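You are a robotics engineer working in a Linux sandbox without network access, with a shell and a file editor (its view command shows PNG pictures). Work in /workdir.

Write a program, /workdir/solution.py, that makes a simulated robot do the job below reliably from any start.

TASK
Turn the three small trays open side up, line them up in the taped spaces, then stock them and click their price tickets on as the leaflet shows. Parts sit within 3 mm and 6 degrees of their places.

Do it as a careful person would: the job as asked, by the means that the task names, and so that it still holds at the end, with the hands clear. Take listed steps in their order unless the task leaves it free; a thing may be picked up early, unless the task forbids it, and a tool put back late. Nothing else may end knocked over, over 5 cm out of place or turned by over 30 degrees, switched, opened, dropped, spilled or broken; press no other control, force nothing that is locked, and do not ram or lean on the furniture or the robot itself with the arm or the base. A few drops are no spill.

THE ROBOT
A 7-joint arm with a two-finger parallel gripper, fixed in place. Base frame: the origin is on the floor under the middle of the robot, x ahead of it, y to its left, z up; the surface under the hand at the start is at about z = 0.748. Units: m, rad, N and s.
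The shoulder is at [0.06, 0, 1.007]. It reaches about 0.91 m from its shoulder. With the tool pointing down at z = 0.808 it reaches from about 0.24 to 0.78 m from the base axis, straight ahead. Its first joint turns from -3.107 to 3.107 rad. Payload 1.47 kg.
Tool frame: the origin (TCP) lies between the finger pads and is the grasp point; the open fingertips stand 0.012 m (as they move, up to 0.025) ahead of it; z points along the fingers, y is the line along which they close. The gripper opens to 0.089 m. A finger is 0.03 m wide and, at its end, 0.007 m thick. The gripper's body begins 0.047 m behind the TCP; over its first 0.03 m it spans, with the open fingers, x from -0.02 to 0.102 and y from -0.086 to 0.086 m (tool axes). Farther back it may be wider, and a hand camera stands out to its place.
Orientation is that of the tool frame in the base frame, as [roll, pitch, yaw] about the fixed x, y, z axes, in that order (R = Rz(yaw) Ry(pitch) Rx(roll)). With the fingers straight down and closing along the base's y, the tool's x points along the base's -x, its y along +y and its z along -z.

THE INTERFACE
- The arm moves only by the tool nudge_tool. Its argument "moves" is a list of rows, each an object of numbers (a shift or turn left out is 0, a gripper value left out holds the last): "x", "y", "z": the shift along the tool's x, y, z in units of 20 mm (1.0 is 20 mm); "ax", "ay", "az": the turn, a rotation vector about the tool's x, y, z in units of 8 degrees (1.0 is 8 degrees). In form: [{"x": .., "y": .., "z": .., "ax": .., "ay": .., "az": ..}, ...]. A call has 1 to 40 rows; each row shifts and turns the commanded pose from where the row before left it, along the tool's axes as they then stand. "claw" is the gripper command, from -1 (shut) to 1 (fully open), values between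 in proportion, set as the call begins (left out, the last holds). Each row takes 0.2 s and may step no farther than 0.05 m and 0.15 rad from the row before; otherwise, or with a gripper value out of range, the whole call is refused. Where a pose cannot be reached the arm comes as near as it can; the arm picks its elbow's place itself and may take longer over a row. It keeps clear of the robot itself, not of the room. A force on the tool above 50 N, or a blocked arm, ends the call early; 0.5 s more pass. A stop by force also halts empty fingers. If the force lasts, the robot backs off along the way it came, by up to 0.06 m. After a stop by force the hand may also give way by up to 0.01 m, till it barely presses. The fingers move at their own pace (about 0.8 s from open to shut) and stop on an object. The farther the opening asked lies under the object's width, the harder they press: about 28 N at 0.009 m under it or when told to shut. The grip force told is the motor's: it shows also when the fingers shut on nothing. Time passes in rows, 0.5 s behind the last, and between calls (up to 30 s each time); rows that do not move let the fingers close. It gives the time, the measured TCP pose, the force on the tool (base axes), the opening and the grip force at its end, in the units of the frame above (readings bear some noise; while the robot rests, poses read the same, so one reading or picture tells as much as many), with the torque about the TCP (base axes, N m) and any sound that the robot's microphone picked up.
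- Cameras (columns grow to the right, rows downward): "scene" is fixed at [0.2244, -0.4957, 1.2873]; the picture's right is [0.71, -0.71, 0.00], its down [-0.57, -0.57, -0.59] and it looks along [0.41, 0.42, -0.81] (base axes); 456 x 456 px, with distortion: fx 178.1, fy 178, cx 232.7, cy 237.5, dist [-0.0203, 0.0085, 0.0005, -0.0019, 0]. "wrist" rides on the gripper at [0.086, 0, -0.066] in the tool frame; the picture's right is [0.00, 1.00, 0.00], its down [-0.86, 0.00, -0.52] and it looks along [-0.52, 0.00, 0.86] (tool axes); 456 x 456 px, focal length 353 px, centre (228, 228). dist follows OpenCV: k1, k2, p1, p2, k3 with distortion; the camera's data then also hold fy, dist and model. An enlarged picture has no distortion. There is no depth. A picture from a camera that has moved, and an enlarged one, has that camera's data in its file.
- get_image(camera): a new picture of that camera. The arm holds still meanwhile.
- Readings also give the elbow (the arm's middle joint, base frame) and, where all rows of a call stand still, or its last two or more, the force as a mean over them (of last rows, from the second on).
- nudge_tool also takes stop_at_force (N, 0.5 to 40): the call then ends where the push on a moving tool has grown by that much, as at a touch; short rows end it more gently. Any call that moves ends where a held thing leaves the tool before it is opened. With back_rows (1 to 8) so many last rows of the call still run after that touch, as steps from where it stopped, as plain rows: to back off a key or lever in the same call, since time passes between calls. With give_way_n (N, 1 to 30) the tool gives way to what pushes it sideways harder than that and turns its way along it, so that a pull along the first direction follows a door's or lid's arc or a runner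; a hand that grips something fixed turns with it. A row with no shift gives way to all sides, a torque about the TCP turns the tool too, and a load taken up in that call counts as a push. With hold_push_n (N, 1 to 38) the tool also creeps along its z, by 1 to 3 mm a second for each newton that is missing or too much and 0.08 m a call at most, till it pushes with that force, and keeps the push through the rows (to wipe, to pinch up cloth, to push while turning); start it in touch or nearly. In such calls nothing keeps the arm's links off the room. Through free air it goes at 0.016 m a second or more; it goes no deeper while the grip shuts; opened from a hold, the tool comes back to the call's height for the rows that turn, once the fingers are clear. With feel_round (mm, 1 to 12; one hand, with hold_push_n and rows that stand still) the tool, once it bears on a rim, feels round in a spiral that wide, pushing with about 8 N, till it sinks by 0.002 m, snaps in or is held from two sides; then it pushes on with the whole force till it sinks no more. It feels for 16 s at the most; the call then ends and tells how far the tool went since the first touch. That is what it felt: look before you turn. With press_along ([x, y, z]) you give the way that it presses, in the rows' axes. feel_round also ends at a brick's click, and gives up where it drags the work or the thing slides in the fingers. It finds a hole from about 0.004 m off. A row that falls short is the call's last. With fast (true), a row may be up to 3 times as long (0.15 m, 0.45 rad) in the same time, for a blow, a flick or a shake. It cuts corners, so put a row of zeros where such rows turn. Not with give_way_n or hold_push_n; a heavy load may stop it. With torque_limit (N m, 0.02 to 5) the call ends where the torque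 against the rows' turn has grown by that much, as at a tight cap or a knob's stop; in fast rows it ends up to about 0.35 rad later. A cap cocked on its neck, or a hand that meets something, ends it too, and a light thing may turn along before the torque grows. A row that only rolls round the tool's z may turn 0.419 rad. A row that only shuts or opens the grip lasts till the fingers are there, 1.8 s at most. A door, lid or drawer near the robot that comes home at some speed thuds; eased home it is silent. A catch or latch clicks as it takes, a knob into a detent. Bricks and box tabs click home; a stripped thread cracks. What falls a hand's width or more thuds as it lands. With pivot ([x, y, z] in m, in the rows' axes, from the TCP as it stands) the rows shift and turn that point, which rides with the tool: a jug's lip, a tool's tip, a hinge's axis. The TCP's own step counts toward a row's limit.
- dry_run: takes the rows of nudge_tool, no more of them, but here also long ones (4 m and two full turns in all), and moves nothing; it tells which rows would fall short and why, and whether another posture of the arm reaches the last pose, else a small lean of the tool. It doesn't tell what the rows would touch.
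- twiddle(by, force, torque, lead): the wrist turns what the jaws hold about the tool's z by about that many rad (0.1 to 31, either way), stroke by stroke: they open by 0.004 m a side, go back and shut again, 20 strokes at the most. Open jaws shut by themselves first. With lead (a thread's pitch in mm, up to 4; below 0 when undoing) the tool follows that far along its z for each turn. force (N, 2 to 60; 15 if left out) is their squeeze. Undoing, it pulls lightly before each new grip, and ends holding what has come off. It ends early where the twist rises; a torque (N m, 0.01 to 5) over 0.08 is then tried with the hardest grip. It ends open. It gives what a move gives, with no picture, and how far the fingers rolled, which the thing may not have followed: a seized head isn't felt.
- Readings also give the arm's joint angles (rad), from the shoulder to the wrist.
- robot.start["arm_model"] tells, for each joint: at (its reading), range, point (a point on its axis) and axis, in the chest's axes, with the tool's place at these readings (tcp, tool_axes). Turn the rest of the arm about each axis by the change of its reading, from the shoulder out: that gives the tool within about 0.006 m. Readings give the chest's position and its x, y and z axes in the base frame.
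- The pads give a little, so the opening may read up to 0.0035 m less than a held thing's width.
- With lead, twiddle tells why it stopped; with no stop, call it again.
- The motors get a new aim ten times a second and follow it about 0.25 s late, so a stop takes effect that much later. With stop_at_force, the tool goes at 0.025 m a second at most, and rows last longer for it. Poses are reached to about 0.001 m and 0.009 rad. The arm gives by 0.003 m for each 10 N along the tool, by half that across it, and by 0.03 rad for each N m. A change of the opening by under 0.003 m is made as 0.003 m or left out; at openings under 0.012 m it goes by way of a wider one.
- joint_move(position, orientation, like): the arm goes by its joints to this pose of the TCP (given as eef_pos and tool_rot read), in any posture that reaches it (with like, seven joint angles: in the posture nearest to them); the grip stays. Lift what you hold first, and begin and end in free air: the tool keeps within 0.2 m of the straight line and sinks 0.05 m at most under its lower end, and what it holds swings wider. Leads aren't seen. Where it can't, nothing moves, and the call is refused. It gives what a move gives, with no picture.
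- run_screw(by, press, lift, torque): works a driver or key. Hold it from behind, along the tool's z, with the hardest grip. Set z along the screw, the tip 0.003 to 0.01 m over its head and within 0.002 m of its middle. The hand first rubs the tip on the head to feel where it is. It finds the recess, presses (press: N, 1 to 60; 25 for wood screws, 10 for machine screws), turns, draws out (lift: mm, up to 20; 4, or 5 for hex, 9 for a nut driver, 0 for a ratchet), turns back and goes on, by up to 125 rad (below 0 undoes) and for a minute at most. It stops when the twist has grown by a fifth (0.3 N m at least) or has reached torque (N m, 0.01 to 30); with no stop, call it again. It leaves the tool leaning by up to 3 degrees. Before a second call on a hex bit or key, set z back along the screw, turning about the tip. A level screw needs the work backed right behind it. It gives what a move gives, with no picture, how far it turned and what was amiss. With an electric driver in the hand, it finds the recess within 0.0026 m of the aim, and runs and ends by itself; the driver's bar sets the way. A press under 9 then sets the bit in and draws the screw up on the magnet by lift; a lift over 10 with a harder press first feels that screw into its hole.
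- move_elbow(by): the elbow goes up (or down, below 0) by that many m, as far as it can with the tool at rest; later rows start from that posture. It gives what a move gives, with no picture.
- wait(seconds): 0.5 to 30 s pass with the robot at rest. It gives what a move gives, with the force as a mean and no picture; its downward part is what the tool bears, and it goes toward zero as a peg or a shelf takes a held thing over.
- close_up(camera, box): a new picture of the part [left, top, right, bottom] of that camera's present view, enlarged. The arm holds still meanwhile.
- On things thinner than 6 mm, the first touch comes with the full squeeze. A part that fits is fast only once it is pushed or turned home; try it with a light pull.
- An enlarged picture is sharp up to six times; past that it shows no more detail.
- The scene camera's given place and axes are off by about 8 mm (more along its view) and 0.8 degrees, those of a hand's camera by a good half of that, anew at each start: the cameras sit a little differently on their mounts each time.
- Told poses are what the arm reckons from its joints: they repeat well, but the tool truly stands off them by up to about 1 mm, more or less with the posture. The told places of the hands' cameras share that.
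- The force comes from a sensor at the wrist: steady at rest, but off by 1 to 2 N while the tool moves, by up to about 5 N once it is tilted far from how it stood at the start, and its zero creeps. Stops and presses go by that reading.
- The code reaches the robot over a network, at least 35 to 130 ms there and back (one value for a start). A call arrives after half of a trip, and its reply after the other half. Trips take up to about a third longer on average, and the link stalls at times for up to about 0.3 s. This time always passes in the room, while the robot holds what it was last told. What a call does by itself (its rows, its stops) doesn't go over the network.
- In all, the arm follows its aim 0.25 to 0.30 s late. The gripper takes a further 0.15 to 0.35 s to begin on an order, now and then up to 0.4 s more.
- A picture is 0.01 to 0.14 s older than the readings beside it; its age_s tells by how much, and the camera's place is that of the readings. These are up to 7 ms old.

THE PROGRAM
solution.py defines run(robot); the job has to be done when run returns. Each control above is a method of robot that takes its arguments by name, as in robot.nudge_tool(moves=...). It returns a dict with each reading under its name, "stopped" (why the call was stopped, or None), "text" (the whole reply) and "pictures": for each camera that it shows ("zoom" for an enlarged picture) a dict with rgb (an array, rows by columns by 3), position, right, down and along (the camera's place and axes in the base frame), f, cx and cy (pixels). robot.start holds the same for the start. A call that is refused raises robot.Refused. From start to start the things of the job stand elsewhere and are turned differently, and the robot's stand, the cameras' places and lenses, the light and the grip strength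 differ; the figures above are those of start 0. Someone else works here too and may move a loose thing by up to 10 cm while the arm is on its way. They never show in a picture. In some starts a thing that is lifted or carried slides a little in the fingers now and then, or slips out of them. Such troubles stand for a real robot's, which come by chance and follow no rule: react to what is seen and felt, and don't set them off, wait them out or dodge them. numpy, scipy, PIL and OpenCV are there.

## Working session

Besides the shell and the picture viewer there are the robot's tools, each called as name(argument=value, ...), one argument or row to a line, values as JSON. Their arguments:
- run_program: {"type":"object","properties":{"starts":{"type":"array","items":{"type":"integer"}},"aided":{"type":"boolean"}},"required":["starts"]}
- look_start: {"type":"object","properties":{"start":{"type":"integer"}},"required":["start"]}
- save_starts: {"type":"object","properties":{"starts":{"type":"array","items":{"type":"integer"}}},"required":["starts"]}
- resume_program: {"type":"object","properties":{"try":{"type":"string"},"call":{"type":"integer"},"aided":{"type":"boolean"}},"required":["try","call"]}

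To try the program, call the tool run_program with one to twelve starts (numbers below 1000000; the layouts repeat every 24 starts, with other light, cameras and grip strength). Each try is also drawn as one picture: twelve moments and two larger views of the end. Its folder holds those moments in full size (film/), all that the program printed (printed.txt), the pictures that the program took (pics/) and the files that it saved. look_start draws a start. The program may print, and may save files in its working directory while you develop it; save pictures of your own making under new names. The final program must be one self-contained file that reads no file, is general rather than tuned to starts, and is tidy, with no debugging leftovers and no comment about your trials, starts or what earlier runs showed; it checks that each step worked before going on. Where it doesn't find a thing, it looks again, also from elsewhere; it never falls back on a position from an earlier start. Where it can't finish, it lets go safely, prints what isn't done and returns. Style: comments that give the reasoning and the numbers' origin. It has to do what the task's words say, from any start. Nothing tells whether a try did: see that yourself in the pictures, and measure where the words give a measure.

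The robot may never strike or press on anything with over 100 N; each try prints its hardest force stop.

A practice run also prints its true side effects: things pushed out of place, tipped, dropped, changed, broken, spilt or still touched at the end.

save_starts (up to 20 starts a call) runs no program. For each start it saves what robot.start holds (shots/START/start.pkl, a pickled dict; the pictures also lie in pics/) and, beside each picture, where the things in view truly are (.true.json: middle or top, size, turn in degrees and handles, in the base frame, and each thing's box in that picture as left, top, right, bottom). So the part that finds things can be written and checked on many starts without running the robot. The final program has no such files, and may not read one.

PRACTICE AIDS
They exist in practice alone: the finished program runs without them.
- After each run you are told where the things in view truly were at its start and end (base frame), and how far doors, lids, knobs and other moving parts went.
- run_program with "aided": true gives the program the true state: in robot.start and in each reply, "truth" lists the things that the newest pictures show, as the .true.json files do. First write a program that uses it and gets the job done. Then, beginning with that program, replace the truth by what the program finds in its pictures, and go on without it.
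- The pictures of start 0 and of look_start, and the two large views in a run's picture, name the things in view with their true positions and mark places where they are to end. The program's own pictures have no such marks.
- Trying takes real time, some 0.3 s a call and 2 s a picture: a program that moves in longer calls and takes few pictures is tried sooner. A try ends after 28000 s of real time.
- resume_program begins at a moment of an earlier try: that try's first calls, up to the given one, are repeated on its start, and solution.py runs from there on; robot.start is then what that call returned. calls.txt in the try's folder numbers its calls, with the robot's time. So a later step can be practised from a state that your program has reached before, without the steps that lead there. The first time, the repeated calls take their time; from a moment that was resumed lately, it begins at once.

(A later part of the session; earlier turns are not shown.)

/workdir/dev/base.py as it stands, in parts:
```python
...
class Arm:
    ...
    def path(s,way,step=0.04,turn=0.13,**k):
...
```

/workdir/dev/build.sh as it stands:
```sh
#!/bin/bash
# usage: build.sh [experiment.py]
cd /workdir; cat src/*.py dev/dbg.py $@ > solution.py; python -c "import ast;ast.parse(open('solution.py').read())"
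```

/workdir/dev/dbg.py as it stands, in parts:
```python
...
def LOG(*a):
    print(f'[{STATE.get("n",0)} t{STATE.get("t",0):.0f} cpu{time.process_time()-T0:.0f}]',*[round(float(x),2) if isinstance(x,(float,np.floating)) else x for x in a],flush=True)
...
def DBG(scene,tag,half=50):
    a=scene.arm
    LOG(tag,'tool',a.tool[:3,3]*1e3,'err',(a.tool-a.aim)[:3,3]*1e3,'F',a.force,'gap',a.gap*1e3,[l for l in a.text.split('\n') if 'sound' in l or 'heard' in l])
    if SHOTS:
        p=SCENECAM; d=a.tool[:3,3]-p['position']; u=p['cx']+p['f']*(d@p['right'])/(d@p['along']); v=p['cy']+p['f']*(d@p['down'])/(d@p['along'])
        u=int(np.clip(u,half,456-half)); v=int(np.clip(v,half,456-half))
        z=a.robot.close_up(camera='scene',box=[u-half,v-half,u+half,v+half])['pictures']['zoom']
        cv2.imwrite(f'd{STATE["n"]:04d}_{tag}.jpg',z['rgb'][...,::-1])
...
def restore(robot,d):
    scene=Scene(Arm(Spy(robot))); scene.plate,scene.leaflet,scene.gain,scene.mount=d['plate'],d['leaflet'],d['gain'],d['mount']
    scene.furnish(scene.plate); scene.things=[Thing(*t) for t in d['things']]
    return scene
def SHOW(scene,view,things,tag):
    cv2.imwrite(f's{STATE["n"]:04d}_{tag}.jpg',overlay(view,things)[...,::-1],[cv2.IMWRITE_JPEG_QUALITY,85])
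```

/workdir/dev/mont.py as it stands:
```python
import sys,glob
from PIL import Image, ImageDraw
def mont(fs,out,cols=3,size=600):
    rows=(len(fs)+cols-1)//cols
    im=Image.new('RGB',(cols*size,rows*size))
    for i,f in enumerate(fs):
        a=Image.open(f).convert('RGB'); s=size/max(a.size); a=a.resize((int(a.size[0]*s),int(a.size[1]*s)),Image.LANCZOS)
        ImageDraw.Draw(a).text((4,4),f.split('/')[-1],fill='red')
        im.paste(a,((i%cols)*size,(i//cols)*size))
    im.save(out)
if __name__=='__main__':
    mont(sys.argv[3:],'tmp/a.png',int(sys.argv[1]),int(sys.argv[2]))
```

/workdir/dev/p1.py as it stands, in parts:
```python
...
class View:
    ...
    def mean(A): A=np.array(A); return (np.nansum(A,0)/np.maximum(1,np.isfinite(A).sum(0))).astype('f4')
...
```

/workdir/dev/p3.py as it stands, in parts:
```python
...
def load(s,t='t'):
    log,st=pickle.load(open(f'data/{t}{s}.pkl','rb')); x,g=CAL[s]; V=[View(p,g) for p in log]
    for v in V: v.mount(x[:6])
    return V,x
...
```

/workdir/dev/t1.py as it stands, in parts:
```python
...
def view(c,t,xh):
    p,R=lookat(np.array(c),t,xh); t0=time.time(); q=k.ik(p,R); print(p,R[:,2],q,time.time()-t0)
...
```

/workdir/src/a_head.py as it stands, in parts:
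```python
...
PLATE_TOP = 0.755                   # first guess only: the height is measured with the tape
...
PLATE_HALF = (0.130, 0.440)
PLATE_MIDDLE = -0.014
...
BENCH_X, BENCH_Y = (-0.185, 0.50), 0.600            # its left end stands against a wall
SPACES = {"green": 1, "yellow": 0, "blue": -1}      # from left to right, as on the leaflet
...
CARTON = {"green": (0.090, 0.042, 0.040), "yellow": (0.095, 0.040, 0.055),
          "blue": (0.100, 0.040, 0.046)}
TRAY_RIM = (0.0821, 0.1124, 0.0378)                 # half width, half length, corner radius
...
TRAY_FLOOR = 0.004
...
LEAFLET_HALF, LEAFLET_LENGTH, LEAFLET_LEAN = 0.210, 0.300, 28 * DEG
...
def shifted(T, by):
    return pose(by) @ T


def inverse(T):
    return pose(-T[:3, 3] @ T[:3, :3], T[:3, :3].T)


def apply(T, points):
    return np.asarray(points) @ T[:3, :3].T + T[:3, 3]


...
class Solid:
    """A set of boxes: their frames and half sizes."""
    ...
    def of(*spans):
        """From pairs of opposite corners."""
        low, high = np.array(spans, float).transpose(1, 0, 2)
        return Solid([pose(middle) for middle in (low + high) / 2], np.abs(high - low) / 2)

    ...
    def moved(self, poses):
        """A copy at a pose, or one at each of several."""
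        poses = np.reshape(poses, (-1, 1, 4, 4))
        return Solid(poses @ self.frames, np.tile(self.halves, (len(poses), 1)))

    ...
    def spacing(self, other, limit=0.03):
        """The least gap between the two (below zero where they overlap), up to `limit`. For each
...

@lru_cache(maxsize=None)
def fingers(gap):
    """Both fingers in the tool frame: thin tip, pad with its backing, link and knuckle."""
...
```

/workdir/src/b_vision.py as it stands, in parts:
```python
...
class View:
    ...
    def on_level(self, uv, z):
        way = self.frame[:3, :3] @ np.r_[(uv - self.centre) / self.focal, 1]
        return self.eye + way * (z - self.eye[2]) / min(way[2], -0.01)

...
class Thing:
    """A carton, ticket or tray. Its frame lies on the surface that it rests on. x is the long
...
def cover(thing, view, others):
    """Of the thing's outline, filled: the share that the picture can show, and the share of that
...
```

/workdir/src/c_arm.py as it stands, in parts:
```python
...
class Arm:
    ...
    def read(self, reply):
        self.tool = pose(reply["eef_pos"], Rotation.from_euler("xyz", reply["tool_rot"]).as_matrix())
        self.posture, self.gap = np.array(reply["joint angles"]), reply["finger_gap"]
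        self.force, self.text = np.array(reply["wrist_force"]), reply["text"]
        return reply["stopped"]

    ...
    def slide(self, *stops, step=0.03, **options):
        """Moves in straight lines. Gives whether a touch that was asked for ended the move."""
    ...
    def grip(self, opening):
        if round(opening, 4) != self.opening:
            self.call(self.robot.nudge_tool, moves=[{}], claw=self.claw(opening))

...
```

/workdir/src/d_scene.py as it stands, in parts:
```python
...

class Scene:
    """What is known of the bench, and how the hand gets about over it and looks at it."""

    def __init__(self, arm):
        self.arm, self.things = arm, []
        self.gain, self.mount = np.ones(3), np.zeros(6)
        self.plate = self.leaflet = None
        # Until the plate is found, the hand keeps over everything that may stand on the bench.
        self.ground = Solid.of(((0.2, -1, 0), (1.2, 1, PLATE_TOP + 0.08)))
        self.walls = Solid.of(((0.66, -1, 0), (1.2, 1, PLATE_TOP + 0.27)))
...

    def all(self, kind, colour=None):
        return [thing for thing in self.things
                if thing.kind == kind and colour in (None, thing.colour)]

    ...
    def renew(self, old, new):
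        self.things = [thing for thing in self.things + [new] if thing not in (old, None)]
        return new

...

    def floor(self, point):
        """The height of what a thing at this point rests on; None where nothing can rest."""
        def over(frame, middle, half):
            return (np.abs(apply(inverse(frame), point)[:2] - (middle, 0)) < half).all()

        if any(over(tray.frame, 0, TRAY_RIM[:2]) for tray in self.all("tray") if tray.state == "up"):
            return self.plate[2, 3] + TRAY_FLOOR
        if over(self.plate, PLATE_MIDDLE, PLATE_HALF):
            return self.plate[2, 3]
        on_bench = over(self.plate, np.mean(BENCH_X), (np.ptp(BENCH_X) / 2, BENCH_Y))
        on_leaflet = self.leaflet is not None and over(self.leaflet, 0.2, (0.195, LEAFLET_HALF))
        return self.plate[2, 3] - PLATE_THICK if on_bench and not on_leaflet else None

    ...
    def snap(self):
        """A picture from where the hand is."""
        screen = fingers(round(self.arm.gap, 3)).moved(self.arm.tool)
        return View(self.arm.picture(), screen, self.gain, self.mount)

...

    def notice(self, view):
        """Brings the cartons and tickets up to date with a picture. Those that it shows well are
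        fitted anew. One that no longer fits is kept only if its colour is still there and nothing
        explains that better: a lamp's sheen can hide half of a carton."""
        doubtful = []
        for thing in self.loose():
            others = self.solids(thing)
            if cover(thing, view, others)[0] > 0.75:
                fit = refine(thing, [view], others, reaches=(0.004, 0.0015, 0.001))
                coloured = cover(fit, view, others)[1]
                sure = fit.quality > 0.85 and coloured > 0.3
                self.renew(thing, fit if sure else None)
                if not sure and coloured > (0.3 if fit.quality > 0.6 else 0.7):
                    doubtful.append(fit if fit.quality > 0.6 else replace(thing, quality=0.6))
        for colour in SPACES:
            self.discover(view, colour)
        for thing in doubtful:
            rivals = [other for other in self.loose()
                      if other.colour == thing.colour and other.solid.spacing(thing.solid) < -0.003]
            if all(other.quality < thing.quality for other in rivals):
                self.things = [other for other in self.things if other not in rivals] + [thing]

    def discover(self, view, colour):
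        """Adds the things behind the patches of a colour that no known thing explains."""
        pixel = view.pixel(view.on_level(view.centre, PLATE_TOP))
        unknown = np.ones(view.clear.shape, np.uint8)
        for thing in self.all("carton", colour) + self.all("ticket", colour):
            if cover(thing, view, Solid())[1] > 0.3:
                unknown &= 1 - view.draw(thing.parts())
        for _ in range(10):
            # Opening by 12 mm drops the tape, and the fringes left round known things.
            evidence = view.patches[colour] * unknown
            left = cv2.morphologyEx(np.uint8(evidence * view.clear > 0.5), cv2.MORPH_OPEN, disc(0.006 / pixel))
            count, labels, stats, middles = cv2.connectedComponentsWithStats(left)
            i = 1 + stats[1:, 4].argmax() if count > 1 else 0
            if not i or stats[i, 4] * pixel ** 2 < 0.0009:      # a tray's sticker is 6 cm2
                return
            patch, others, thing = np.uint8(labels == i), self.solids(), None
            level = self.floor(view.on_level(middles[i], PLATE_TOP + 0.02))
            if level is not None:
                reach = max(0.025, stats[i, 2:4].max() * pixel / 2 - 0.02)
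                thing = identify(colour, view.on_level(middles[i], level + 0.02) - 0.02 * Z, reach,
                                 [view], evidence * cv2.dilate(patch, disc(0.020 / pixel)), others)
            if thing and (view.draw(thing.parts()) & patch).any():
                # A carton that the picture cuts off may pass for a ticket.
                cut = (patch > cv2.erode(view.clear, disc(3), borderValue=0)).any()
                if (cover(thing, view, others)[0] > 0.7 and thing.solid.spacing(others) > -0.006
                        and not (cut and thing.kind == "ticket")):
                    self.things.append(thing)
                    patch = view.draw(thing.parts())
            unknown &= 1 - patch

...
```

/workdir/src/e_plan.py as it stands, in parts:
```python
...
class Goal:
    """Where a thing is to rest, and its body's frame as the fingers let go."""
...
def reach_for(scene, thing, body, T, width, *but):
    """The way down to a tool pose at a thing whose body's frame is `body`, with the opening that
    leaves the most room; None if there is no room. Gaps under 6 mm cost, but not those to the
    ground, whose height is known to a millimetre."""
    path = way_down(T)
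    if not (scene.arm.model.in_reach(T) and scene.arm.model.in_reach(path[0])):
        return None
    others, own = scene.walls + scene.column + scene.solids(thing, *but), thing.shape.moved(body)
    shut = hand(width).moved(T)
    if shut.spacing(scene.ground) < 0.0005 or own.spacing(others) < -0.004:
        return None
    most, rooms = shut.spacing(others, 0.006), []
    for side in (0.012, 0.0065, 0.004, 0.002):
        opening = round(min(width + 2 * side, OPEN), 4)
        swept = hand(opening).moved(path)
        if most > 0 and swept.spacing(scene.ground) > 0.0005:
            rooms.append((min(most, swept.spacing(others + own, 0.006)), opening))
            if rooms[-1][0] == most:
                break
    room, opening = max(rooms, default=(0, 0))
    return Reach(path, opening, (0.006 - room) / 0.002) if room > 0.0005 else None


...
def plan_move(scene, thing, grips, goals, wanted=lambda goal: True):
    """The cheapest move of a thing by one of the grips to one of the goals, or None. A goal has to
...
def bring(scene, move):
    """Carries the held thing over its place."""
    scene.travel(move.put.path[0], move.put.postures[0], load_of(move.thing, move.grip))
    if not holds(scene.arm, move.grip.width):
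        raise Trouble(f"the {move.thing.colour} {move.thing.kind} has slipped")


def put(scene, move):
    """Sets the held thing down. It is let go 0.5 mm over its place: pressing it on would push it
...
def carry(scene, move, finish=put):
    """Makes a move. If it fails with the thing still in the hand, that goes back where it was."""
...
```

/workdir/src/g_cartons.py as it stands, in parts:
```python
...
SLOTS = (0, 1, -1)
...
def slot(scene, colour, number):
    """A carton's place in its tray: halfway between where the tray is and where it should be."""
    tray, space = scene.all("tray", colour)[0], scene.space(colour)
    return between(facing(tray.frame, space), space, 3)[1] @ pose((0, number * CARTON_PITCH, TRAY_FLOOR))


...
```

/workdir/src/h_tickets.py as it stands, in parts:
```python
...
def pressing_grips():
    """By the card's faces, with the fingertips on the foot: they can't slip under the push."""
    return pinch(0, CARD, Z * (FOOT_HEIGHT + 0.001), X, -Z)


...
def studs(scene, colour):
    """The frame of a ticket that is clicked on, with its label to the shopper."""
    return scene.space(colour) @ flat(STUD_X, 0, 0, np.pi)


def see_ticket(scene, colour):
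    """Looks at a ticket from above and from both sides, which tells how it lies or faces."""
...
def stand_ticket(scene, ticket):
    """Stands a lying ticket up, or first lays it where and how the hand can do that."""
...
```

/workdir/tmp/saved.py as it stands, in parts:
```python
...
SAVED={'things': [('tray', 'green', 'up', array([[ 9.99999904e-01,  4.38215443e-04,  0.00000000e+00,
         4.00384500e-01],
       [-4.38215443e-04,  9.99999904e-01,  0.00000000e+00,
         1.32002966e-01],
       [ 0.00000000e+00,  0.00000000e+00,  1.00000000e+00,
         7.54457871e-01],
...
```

View /workdir/tmp/a.png

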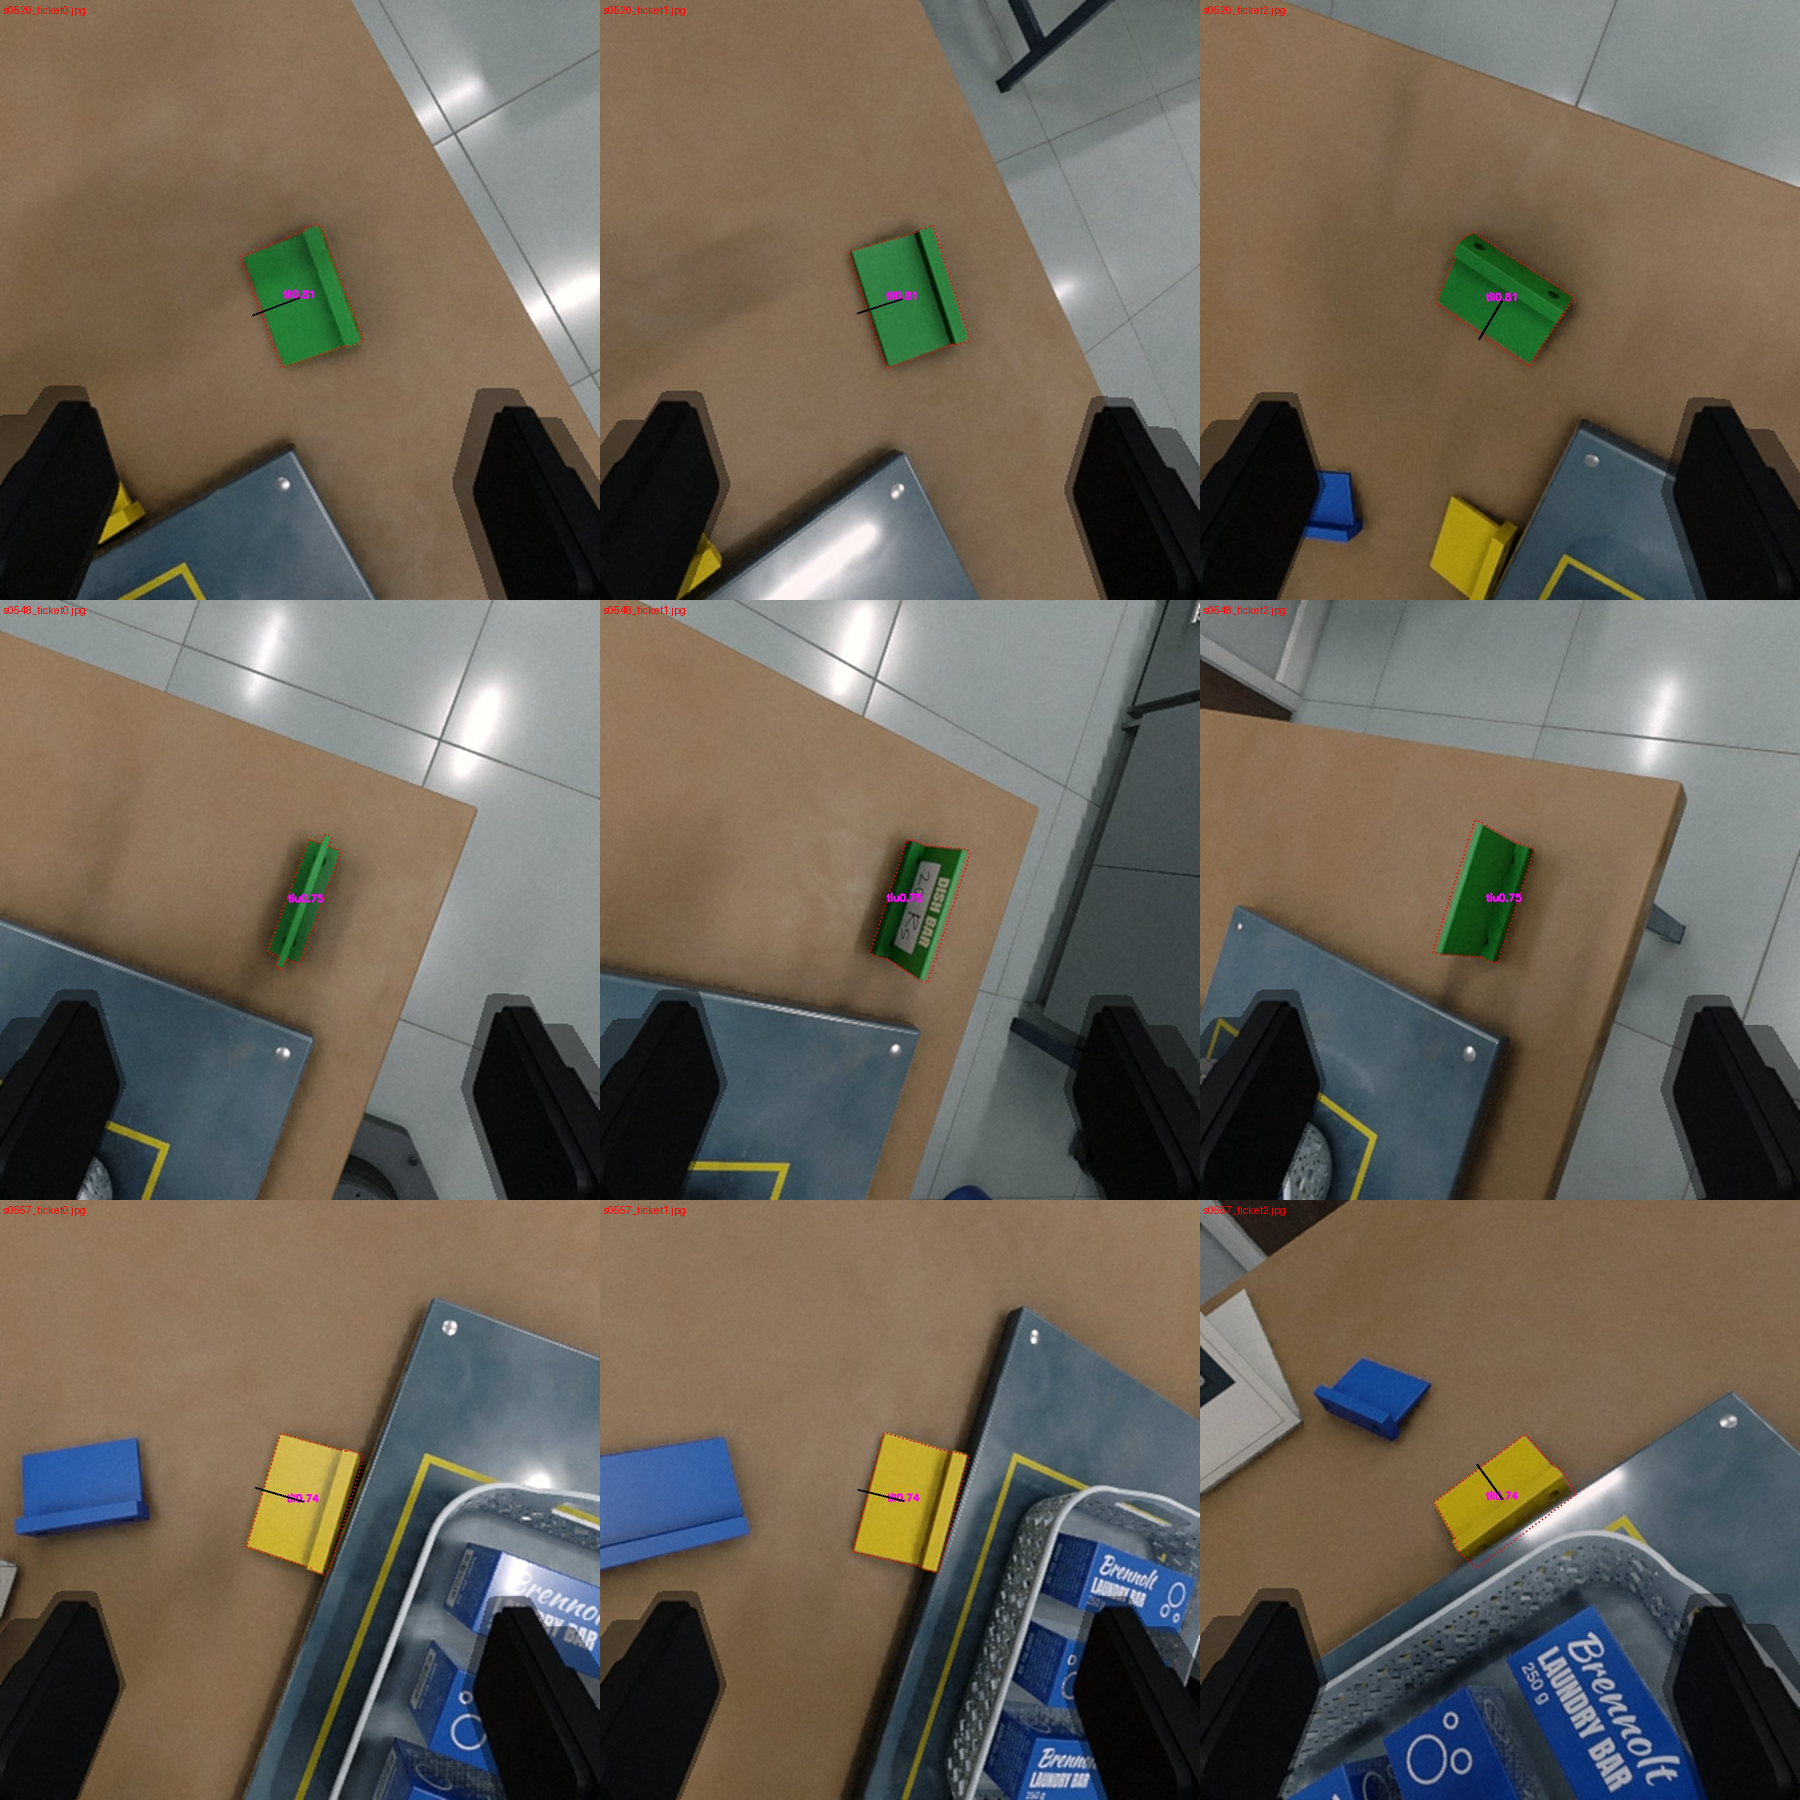

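```bash
cd /workdir && ls runs/030_start0/film && tail -5 runs/030_start0/printed.txt | cut -c1-300; python dev/mont.py 3 600 runs/030_start0/s0561_hover.jpg runs/030_start0/d05*.jpg $(ls runs/030_start0/film/* | tail -1)
```

```text
00_0s.png
01_38s.png
02_81s.png
03_102s.png
04_148s.png
05_209s.png
06_292s.png
07_405s.png
08_557s.png
09_652s.png
10_766s.png
11_869s.png
    take(scene, move)
    ~~~~^^^^^^^^^^^^^
  File "solution.py", line 1348, in take
    raise Trouble(f"the fingers met something at the {thing.colour} {thing.kind}")
<run_path>.Trouble: the fingers met something at the yellow ticket
```

View /workdir/tmp/a.png

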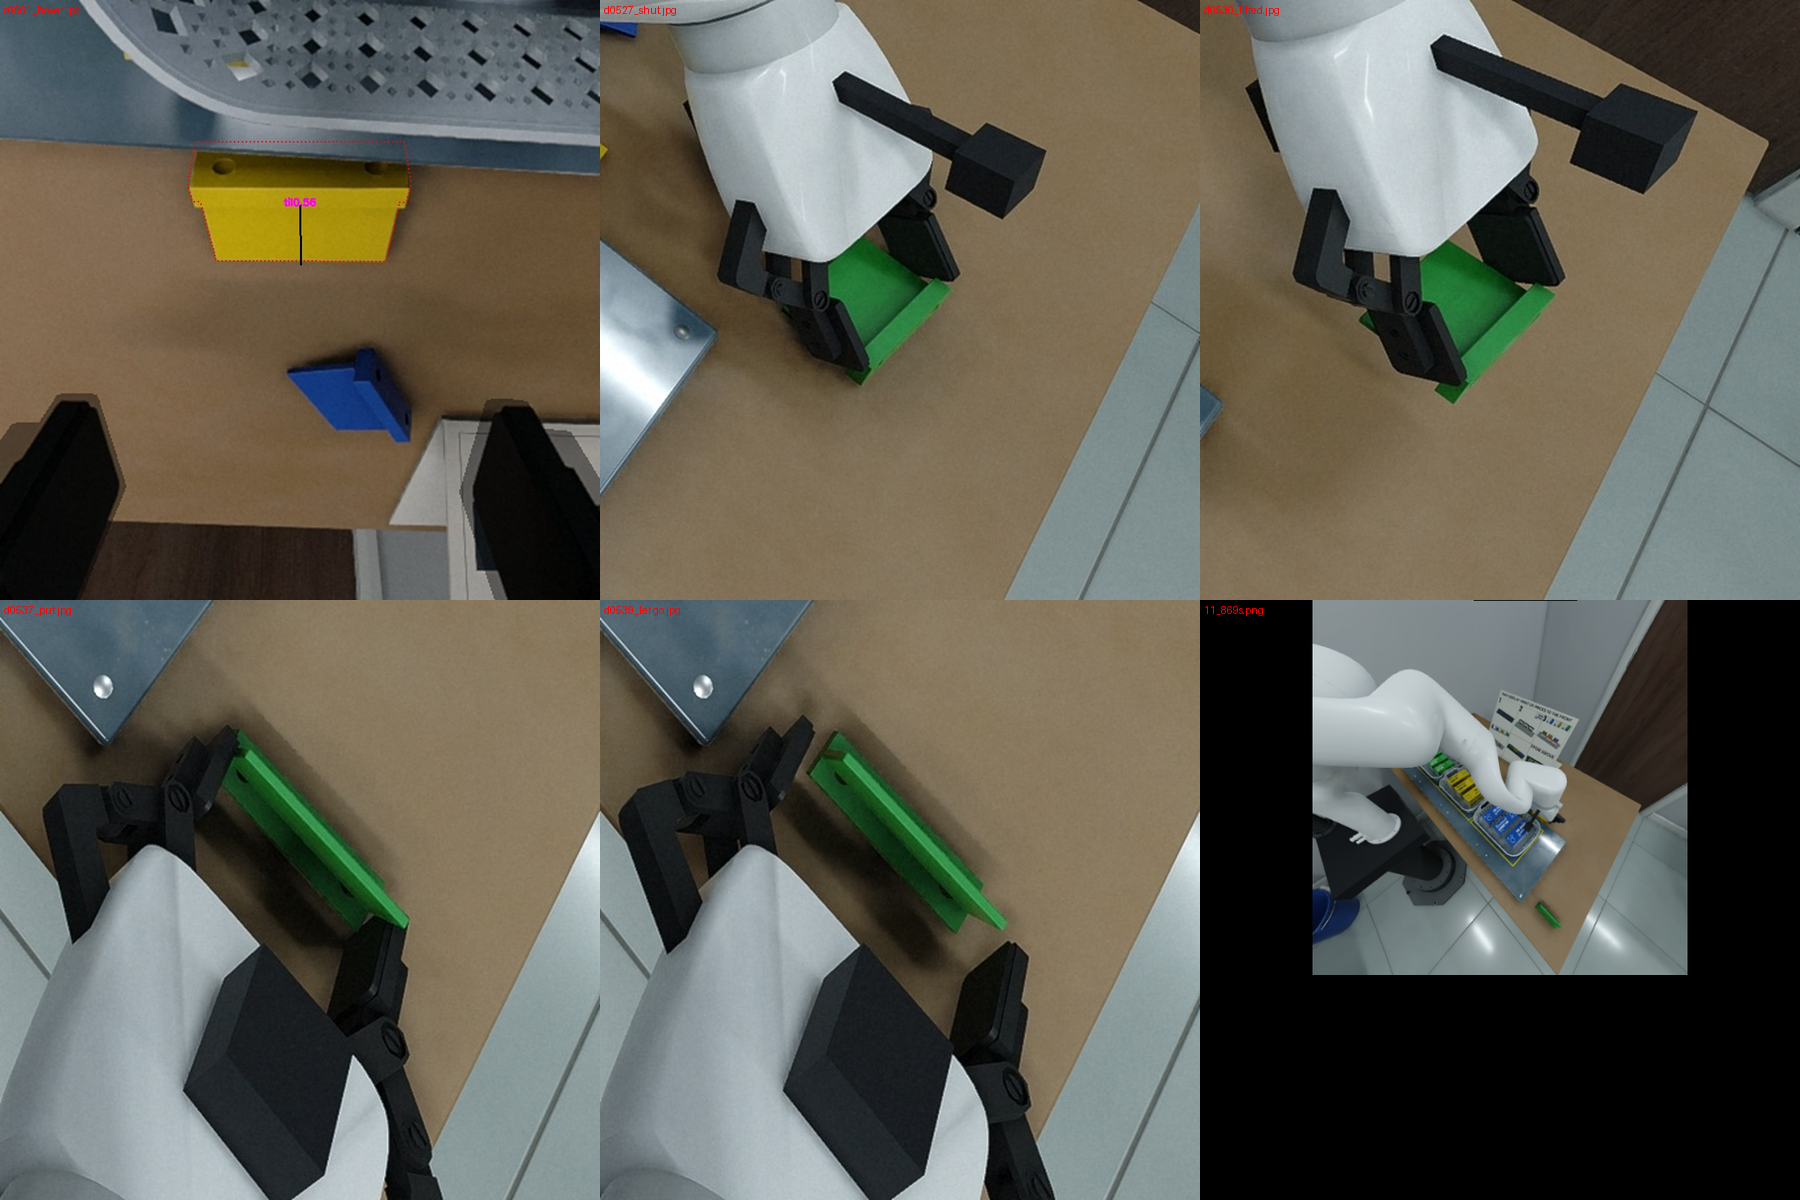

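View /workdir/runs/030_start0/film.png

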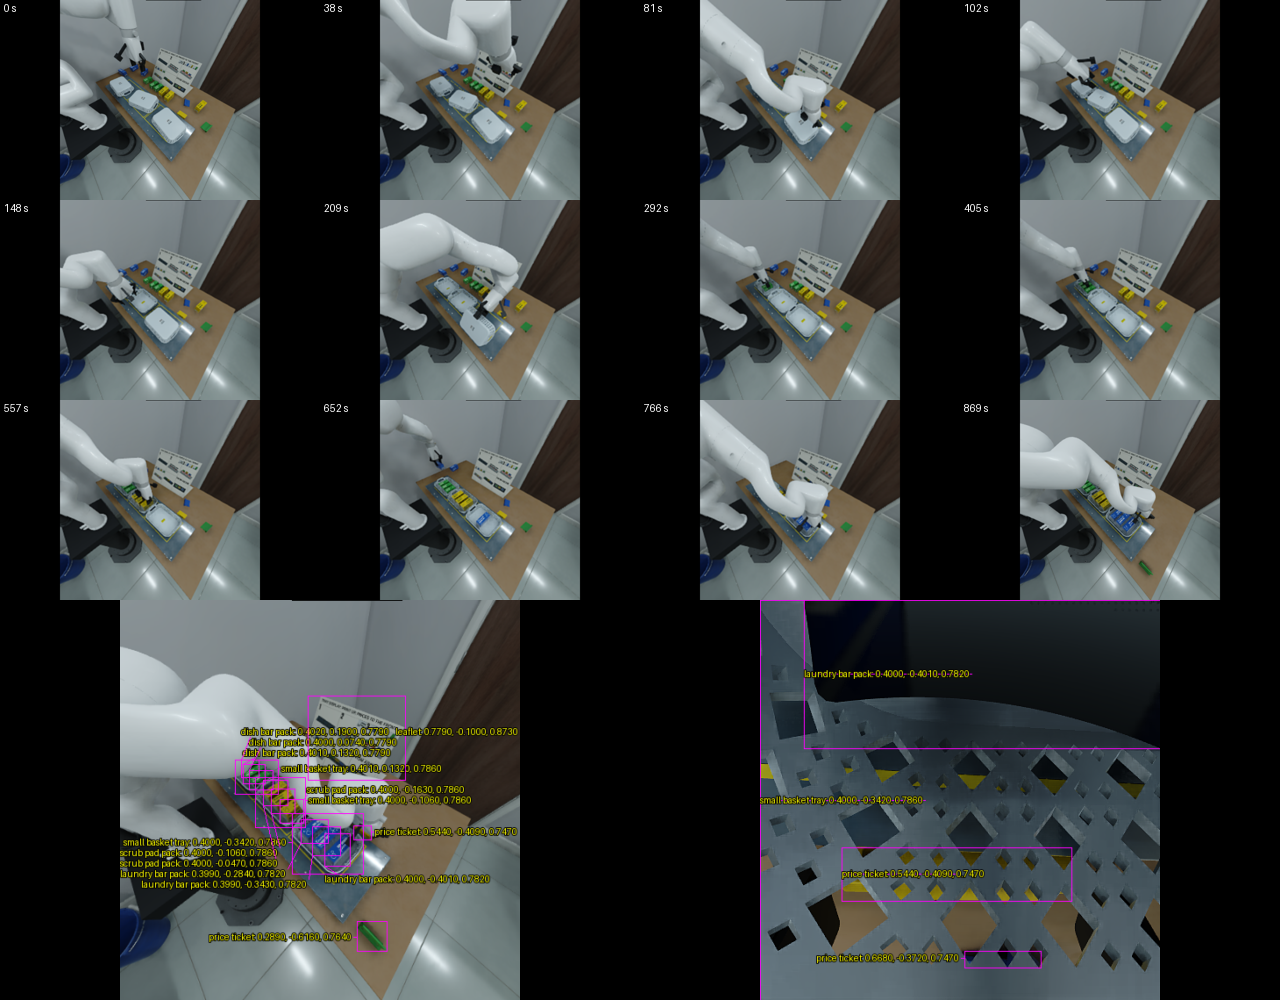

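```bash
cd /workdir && cat dev/lib.py dev/q10.py dev/saved.py; python - <<'E'
import pickle,numpy as np
np.set_printoptions(precision=1,suppress=True)
for n in ('0516','0543','0552'):
    d=pickle.load(open(f'runs/030_start0/n{n}.pkl','rb'))
    print(n)
    for t in d['things']: print('  ',t[:3],t[3][:3,3]*1e3,round(t[4],2))
E
```

```text
import glob,pickle,time,sys
for f in sorted(glob.glob('/workdir/src/*.py')): exec(compile(open(f).read(),f,'exec'))
np.set_printoptions(precision=2,suppress=True,linewidth=200)
CAL=pickle.load(open('/workdir/data/cal.pkl','rb'))
def loadv(s,t='t',cal=True):
    log,st=pickle.load(open(f'/workdir/data/{t}{s}.pkl','rb')); x,g=CAL[s]; V=[]
    if not cal: g=white_balance(log[1:4])
    for p in log: V.append(View(p,fingers(OPEN).moved(pose(p['p'],p['R'])),g,x[:6]*cal))
    return V,flat(x[6],x[7],x[9]-TAPE_THICK,x[8]),st
def overlay(v,things,k=2):
    im=cv2.resize(np.clip(v.rgb*(0.5+0.5*v.clear[...,None]),0,255).astype('u1'),None,fx=k,fy=k,interpolation=cv2.INTER_CUBIC)
    for t in things:
        if v.pixel(t.place)<=0.05/v.focal: continue
        for u in v.project(t.outline(v)[0])*k: cv2.circle(im,(int(u[0]),int(u[1])),1,(255,0,0),-1)
        u=v.project(t.place)*k; cv2.putText(im,f'{t.kind[0]}{t.state[0]}{t.quality:.2f}',(int(u[0])-25,int(u[1])),0,.5,(255,0,255),2)
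        if t.state=='lying': cv2.line(im,tuple(map(int,u)),tuple(map(int,v.project(t.place+0.03*t.frame[:3,0])*k)),(0,0,0),2)
    return im
def show(ims,cols,f='/workdir/tmp/a.png'):
    ims=list(ims)
    while len(ims)%cols: ims.append(ims[0]*0)
    cv2.imwrite(f,np.vstack([np.hstack(ims[i:i+cols]) for i in range(0,len(ims),cols)])[...,::-1])

class FakeRobot:
    class Refused(Exception): pass
    def __init__(s,st): s.start=st
def offline(s):
    V,pl,st=loadv(s); p2,m,L=pickle.load(open('/workdir/data/cal2.pkl','rb'))[s]
    sc=Scene(Arm(FakeRobot(st))); sc.plate=p2; sc.leaflet=L; sc.mount=m; sc.furnish(p2)
    for v in V: v.remount(m)
    return sc,V
def pack(T): return [(t.kind,t.colour,t.state,t.frame,t.quality) for t in T]
def loaded(s):
    sc,V=offline(s); sc.things=[Thing(*t) for t in pickle.load(open('/workdir/data/things.pkl','rb'))[s]]; return sc
import json,os
def runscene(pk):
    d=pickle.load(open(pk,'rb')); st=pickle.load(open('/workdir/shots/0/start.pkl','rb'))
    sc=Scene(Arm(FakeRobot(st))); sc.plate,sc.leaflet,sc.gain,sc.mount=d['plate'],d['leaflet'],d['gain'],d['mount']
    sc.furnish(sc.plate); sc.things=[Thing(*t) for t in d['things']]; sc.d=d; sc.arm.tool=sc.arm.aim=d['tool']; sc.arm.posture=d['q']; return sc
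def runview(sc,png,gap=OPEN):
    j=json.load(open(png[:-4]+'.json')); p={k:np.array(j[k]) for k in ('position','right','down','along','f','cx','cy')}; p['rgb']=cv2.imread(png)[...,::-1]
    up=-p['down']; z=np.cos(CAMERA_TILT)*p['along']+np.sin(CAMERA_TILT)*up; T=tool_pose(p['position'],p['right'],z)@pose(-CAMERA)
    return View(p,fingers(gap).moved(T),sc.gain,sc.mount)
exec(open('dev/lib.py').read())
def prep(s):
    sc=loaded(s)
    for c in SPACES:
        sc.renew(sc.all('tray',c)[0],Thing('tray',c,'up',sc.space(c)))
        for t,k in zip(sc.all('carton',c),SLOTS): sc.renew(t,replace(t,frame=slot(sc,c,k)))
    return sc
if __name__=='__main__':
  sc=prep(1); t=sc.all('ticket','yellow')[0]
  f=sc.space(t.colour)@flat(STUD_X,0,0,np.pi); print(f[:3,3],sc.arm.model.low,sc.arm.model.high)
  for g in pressing_grips():
    r=reach_for(sc,t,f,f@g.held,g.width); print(r and (r.opening,r.cost))
    print(sc.arm.model.postures(r.path[0],sc.arm.posture)); print(sc.postures_along(r.path))
  for s,c in ((0,'yellow'),(18,'blue')):
    sc=prep(s); t=sc.all('ticket',c)[0]; print(s,apply(inverse(sc.plate),t.place),yaw_of(t.frame)/DEG,sc.outward(t.place)/DEG)
    for g in ticket_grips(t):
        T=t.body@g.tool; p=way_down(T)
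        print(round(g.cost,1),g.width,sc.arm.model.in_reach(T),sc.arm.model.in_reach(p[0]),'ground',round(hand(g.width).moved(T).spacing(sc.ground)*1e3,1),'others',round(hand(round(min(OPEN,g.width+0.008),4)).moved(p).spacing(sc.solids(t)+sc.walls)*1e3,1),bool(taking(sc,t,g)))
import sys,pickle,numpy as np,json,glob,os
d=pickle.load(open(sys.argv[1],'rb')); d.pop('before',None)
np.set_printoptions(precision=8,threshold=10**6)
n=int(sys.argv[2]) if len(sys.argv)>2 else int(sys.argv[1][-8:-4])-1
run=os.path.dirname(sys.argv[1]); start=run.split('_start')[1]
j=json.load(open([f for f in sorted(glob.glob(f'/workdir/runs/*_start{start}/pics/000_scene.json'))][0]))
open('/workdir/tmp/saved.py','w').write('array=np.array\nSAVED='+repr(d)+f'\nSTATE["n"]={n}\nSCENECAM.update({{k:np.array(v) for k,v in '+repr({k:j[k] for k in ('position','right','down','along','f','cx','cy')})+'.items()})\n')
print('resume',os.path.basename(run),n)
0516
   ('tray', 'green', 'up') [400.4 132.  754.5] 0.94
   ('tray', 'yellow', 'up') [ 400.1 -106.4  754.5] 0.97
   ('carton', 'yellow', 'up') [400.1 -47.7 757.5] 1.0
   ('tray', 'blue', 'up') [ 399.7 -342.2  754.5] 1.0
   ('carton', 'blue', 'up') [ 397.  -284.9  757.5] 0.97
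   ('carton', 'blue', 'up') [ 396.8 -343.7  757.5] 0.66
   ('carton', 'yellow', 'up') [ 398.3 -164.2  757.5] 0.93
   ('ticket', 'blue', 'lying') [ 668.2 -372.9  739.5] 0.97
   ('ticket', 'yellow', 'lying') [ 543.5 -409.4  739.5] 0.96
   ('carton', 'yellow', 'up') [ 397.4 -106.1  757.5] 0.75
   ('carton', 'green', 'up') [401.5 189.2 757.5] 0.94
   ('carton', 'green', 'up') [397.6 130.9 757.5] 0.69
   ('ticket', 'green', 'lying') [ 585.2 -591.4  739.5] 0.77
0543
   ('tray', 'green', 'up') [400.4 132.  754.5] 0.94
   ('tray', 'yellow', 'up') [ 400.1 -106.4  754.5] 0.97
   ('carton', 'yellow', 'up') [400.1 -47.7 757.5] 1.0
   ('tray', 'blue', 'up') [ 399.7 -342.2  754.5] 1.0
   ('carton', 'blue', 'up') [ 397.  -284.9  757.5] 0.97
   ('carton', 'blue', 'up') [ 396.8 -343.7  757.5] 0.66
   ('carton', 'yellow', 'up') [ 398.3 -164.2  757.5] 0.93
   ('ticket', 'blue', 'lying') [ 668.2 -372.9  739.5] 0.97
   ('ticket', 'yellow', 'lying') [ 543.5 -409.4  739.5] 0.96
   ('carton', 'yellow', 'up') [ 397.4 -106.1  757.5] 0.75
   ('carton', 'green', 'up') [401.5 189.2 757.5] 0.94
   ('carton', 'green', 'up') [397.6 130.9 757.5] 0.69
   ('ticket', 'green', 'up') [ 287.8 -615.9  739.5] 1.0
0552
   ('tray', 'green', 'up') [400.4 132.  754.5] 0.94
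   ('tray', 'yellow', 'up') [ 400.1 -106.4  754.5] 0.97
   ('carton', 'yellow', 'up') [400.1 -47.7 757.5] 1.0
   ('tray', 'blue', 'up') [ 399.7 -342.2  754.5] 1.0
   ('carton', 'blue', 'up') [ 397.  -284.9  757.5] 0.97
   ('carton', 'blue', 'up') [ 396.8 -343.7  757.5] 0.66
   ('carton', 'yellow', 'up') [ 398.3 -164.2  757.5] 0.93
   ('carton', 'yellow', 'up') [ 397.4 -106.1  757.5] 0.75
   ('carton', 'green', 'up') [401.5 189.2 757.5] 0.94
   ('carton', 'green', 'up') [397.6 130.9 757.5] 0.69
   ('ticket', 'green', 'up') [ 287.7 -615.6  739.5] 0.75
   ('ticket', 'blue', 'lying') [ 667.6 -373.   739.5] 0.86
   ('ticket', 'yellow', 'lying') [ 542.5 -409.2  739.5] 0.81
```

View /workdir/runs/030_start0/n0552.jpg

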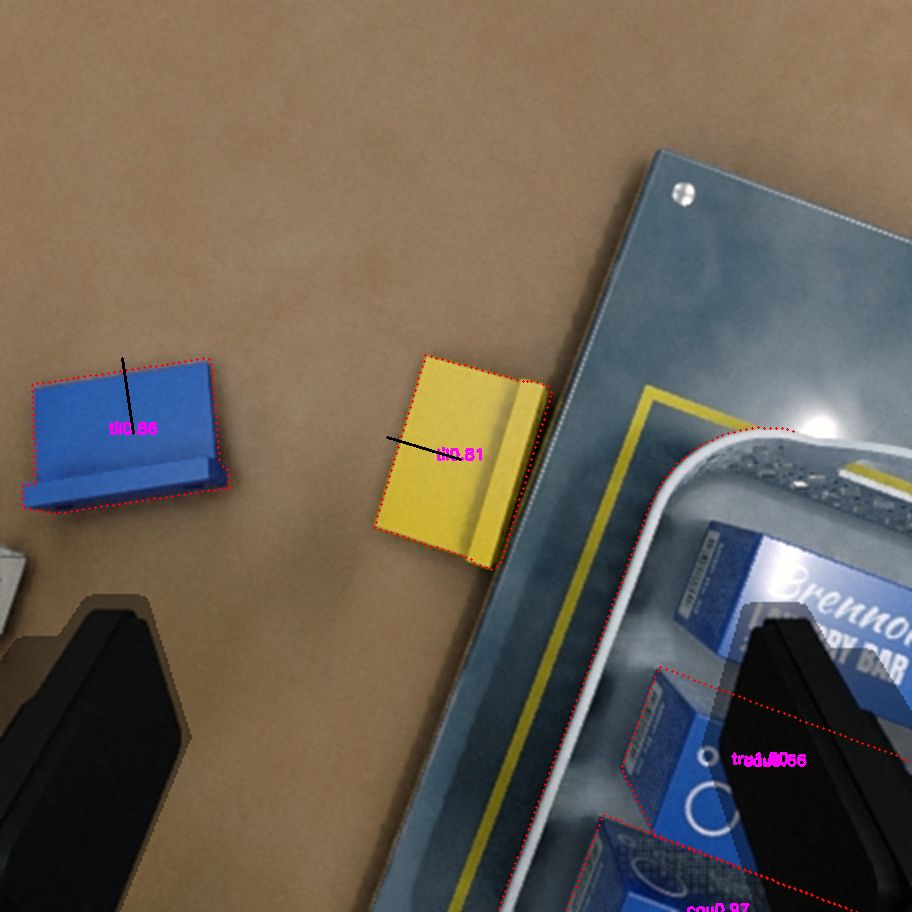

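```bash
cd /workdir && python - <<'E'
import re
p='src/a_head.py'; s=open(p).read()
old=s[s.index('@lru_cache(maxsize=None)\ndef hand(gap):'):]
new='''# The gripper's nose and body, the plug on its back, the camera and its stalk.
PALM = Solid.of(((-0.020, -0.035, -0.047), (0.020, 0.035, -0.077)),
                ((-0.038, -0.052, -0.077), (0.038, 0.052, -0.150)),
                ((-0.043, -0.043, -0.150), (0.043, 0.043, -0.270)),
                ((-0.062, -0.022, -0.080), (-0.038, 0.022, -0.135)),
                ((0.070, -0.016, -0.054), (0.104, 0.016, -0.070)),
                ((0.070, -0.016, -0.070), (0.114, 0.016, -0.098)),
                ((0.038, -0.008, -0.080), (0.090, 0.008, -0.140)))


@lru_cache(maxsize=None)
def hand(gap):
    return fingers(gap) + PALM


'''
open(p,'w').write(s.replace(old,new))

p='src/d_scene.py'; s=open(p).read()
s=s.replace('''    def floor(self, point):
        """The height of what a thing at this point rests on; None where nothing can rest."""
        def over(frame, middle, half):
            return (np.abs(apply(inverse(frame), point)[:2] - (middle, 0)) < half).all()

        if any(over(tray.frame, 0, TRAY_RIM[:2]) for tray in self.all("tray") if tray.state == "up"):
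            return self.plate[2, 3] + TRAY_FLOOR
        if over(self.plate, PLATE_MIDDLE, PLATE_HALF):
            return self.plate[2, 3]
        on_bench = over(self.plate, np.mean(BENCH_X), (np.ptp(BENCH_X) / 2, BENCH_Y))
        on_leaflet = self.leaflet is not None and over(self.leaflet, 0.2, (0.195, LEAFLET_HALF))
''','''    def tray_at(self, point):
        return next((tray for tray in self.all("tray") if over(point, tray.frame, 0, TRAY_RIM[:2])), None)

    def floor(self, point):
        """The height of what a thing at this point rests on; None where nothing can rest."""
        if self.tray_at(point) and self.tray_at(point).state == "up":
            return self.plate[2, 3] + TRAY_FLOOR
        if over(point, self.plate, PLATE_MIDDLE, PLATE_HALF):
            return self.plate[2, 3]
        on_bench = over(point, self.plate, np.mean(BENCH_X), (np.ptp(BENCH_X) / 2, BENCH_Y))
        on_leaflet = self.leaflet is not None and over(point, self.leaflet, 0.2, (0.195, LEAFLET_HALF))
''')
s=s.replace('''class Scene:
''','''def over(point, frame, middle, half):
    """Whether a point is over a rectangle that has its middle on the frame's x axis."""
    return (np.abs(apply(inverse(frame), point)[:2] - (middle, 0)) < half).all()


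class Scene:
''')
s=s.replace('''    def all(self, kind''','''    def stock(self):
        """The room that the trays' cartons take up, or will."""
        a, b, _ = TRAY_RIM
        return sum((Solid.of(((-a, -b, 0), (a, b, TRAY_FLOOR + CARTON[tray.colour][2]))).moved(tray.frame)
                    for tray in self.all("tray")), Solid())

    def all(self, kind''')
s=s.replace('''    def notice(self, view):''','''    def in_plain_sight(self, point, view):
        """What stands in a tray shows well only from above that tray."""
        tray = self.tray_at(point)
        return not tray or np.linalg.norm((view.eye - tray.place)[:2]) < 0.08

    def notice(self, view):''')
s=s.replace('''            if cover(thing, view, others)[0] > 0.75:
                fit''','''            if self.in_plain_sight(thing.place, view) and cover(thing, view, others)[0] > 0.75:
                fit''')
s=s.replace('''            level = self.floor(view.on_level(middles[i], PLATE_TOP + 0.02))
            if level is not None:
''','''            middle = view.on_level(middles[i], PLATE_TOP + 0.02)
            level = self.floor(middle)
            if level is not None and self.in_plain_sight(middle, view):
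''')
open(p,'w').write(s)

p='src/e_plan.py'; s=open(p).read()
s=s.replace('''    if shut.spacing(scene.ground) < 0.0005 or own.spacing(others) < -0.004:
        return None''','''    if (shut.spacing(scene.ground) < 0.0005 or own.spacing(others) < -0.004
            or PALM.moved(T).spacing(scene.stock()) < 0.003):
        return None''')
open(p,'w').write(s)
E
cat > dev/x5.py <<'E'
def click(scene, move):
    arm, seat = scene.arm, move.put.path[-1]
    bring(scene, move)
    arm.slide(shifted(seat, 0.016 * Z),step=0.01)
    SHOW(scene,scene.snap(),[move.goal.thing],'over')
    DBG(scene,'over',25)
    for h in range(14,-9,-1):
        arm.slide(shifted(seat, h*0.001 * Z))
        LOG(h,(inverse(seat)@arm.tool)[:3,3]*1e3,arm.force,arm.gap*1e3,arm.text[-120:] if 'click' in arm.text else '')
        if arm.force[2]>34: break
    DBG(scene,'pressed',25)
    arm.slide(shifted(seat,0.002*Z))
    LOG('pull',(inverse(seat)@arm.tool)[:3,3]*1e3,arm.force,arm.text)
    arm.slide(seat)
    arm.grip(move.put.opening)
    scene.renew(None,move.goal.thing)
    arm.slide(move.put.path[0],step=0.01)
def run(robot):
    scene=restore(robot,SAVED); arm=scene.arm
    for c in SPACES:
        scene.things=[t for t in scene.things if t not in scene.all('carton',c)]+[Thing('carton',c,'up',slot(scene,c,k),1.0) for k in SLOTS]
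    for c in SPACES:
        for _ in range(4):
            t=see_ticket(scene,c)
            if t.state=='up': break
            stand_ticket(scene,t)
        f=studs(scene,c)
        move=plan_move(scene,t,pressing_grips(),[Goal(0,replace(t,frame=f),f)])
        carry(scene,move,click)
        see_ticket(scene,c)
E
python dev/saved.py runs/030_start0/n0543.pkl && dev/build.sh tmp/saved.py dev/x5.py; sed -n 540,545p runs/030_start0/calls.txt
```

```text
resume 030_start0 542
540 835.8 s nudge_tool
541 837.2 s nudge_tool
542 839.3 s joint_move
543 839.4 s get_image
544 841.0 s joint_move
545 841.1 s get_image
```

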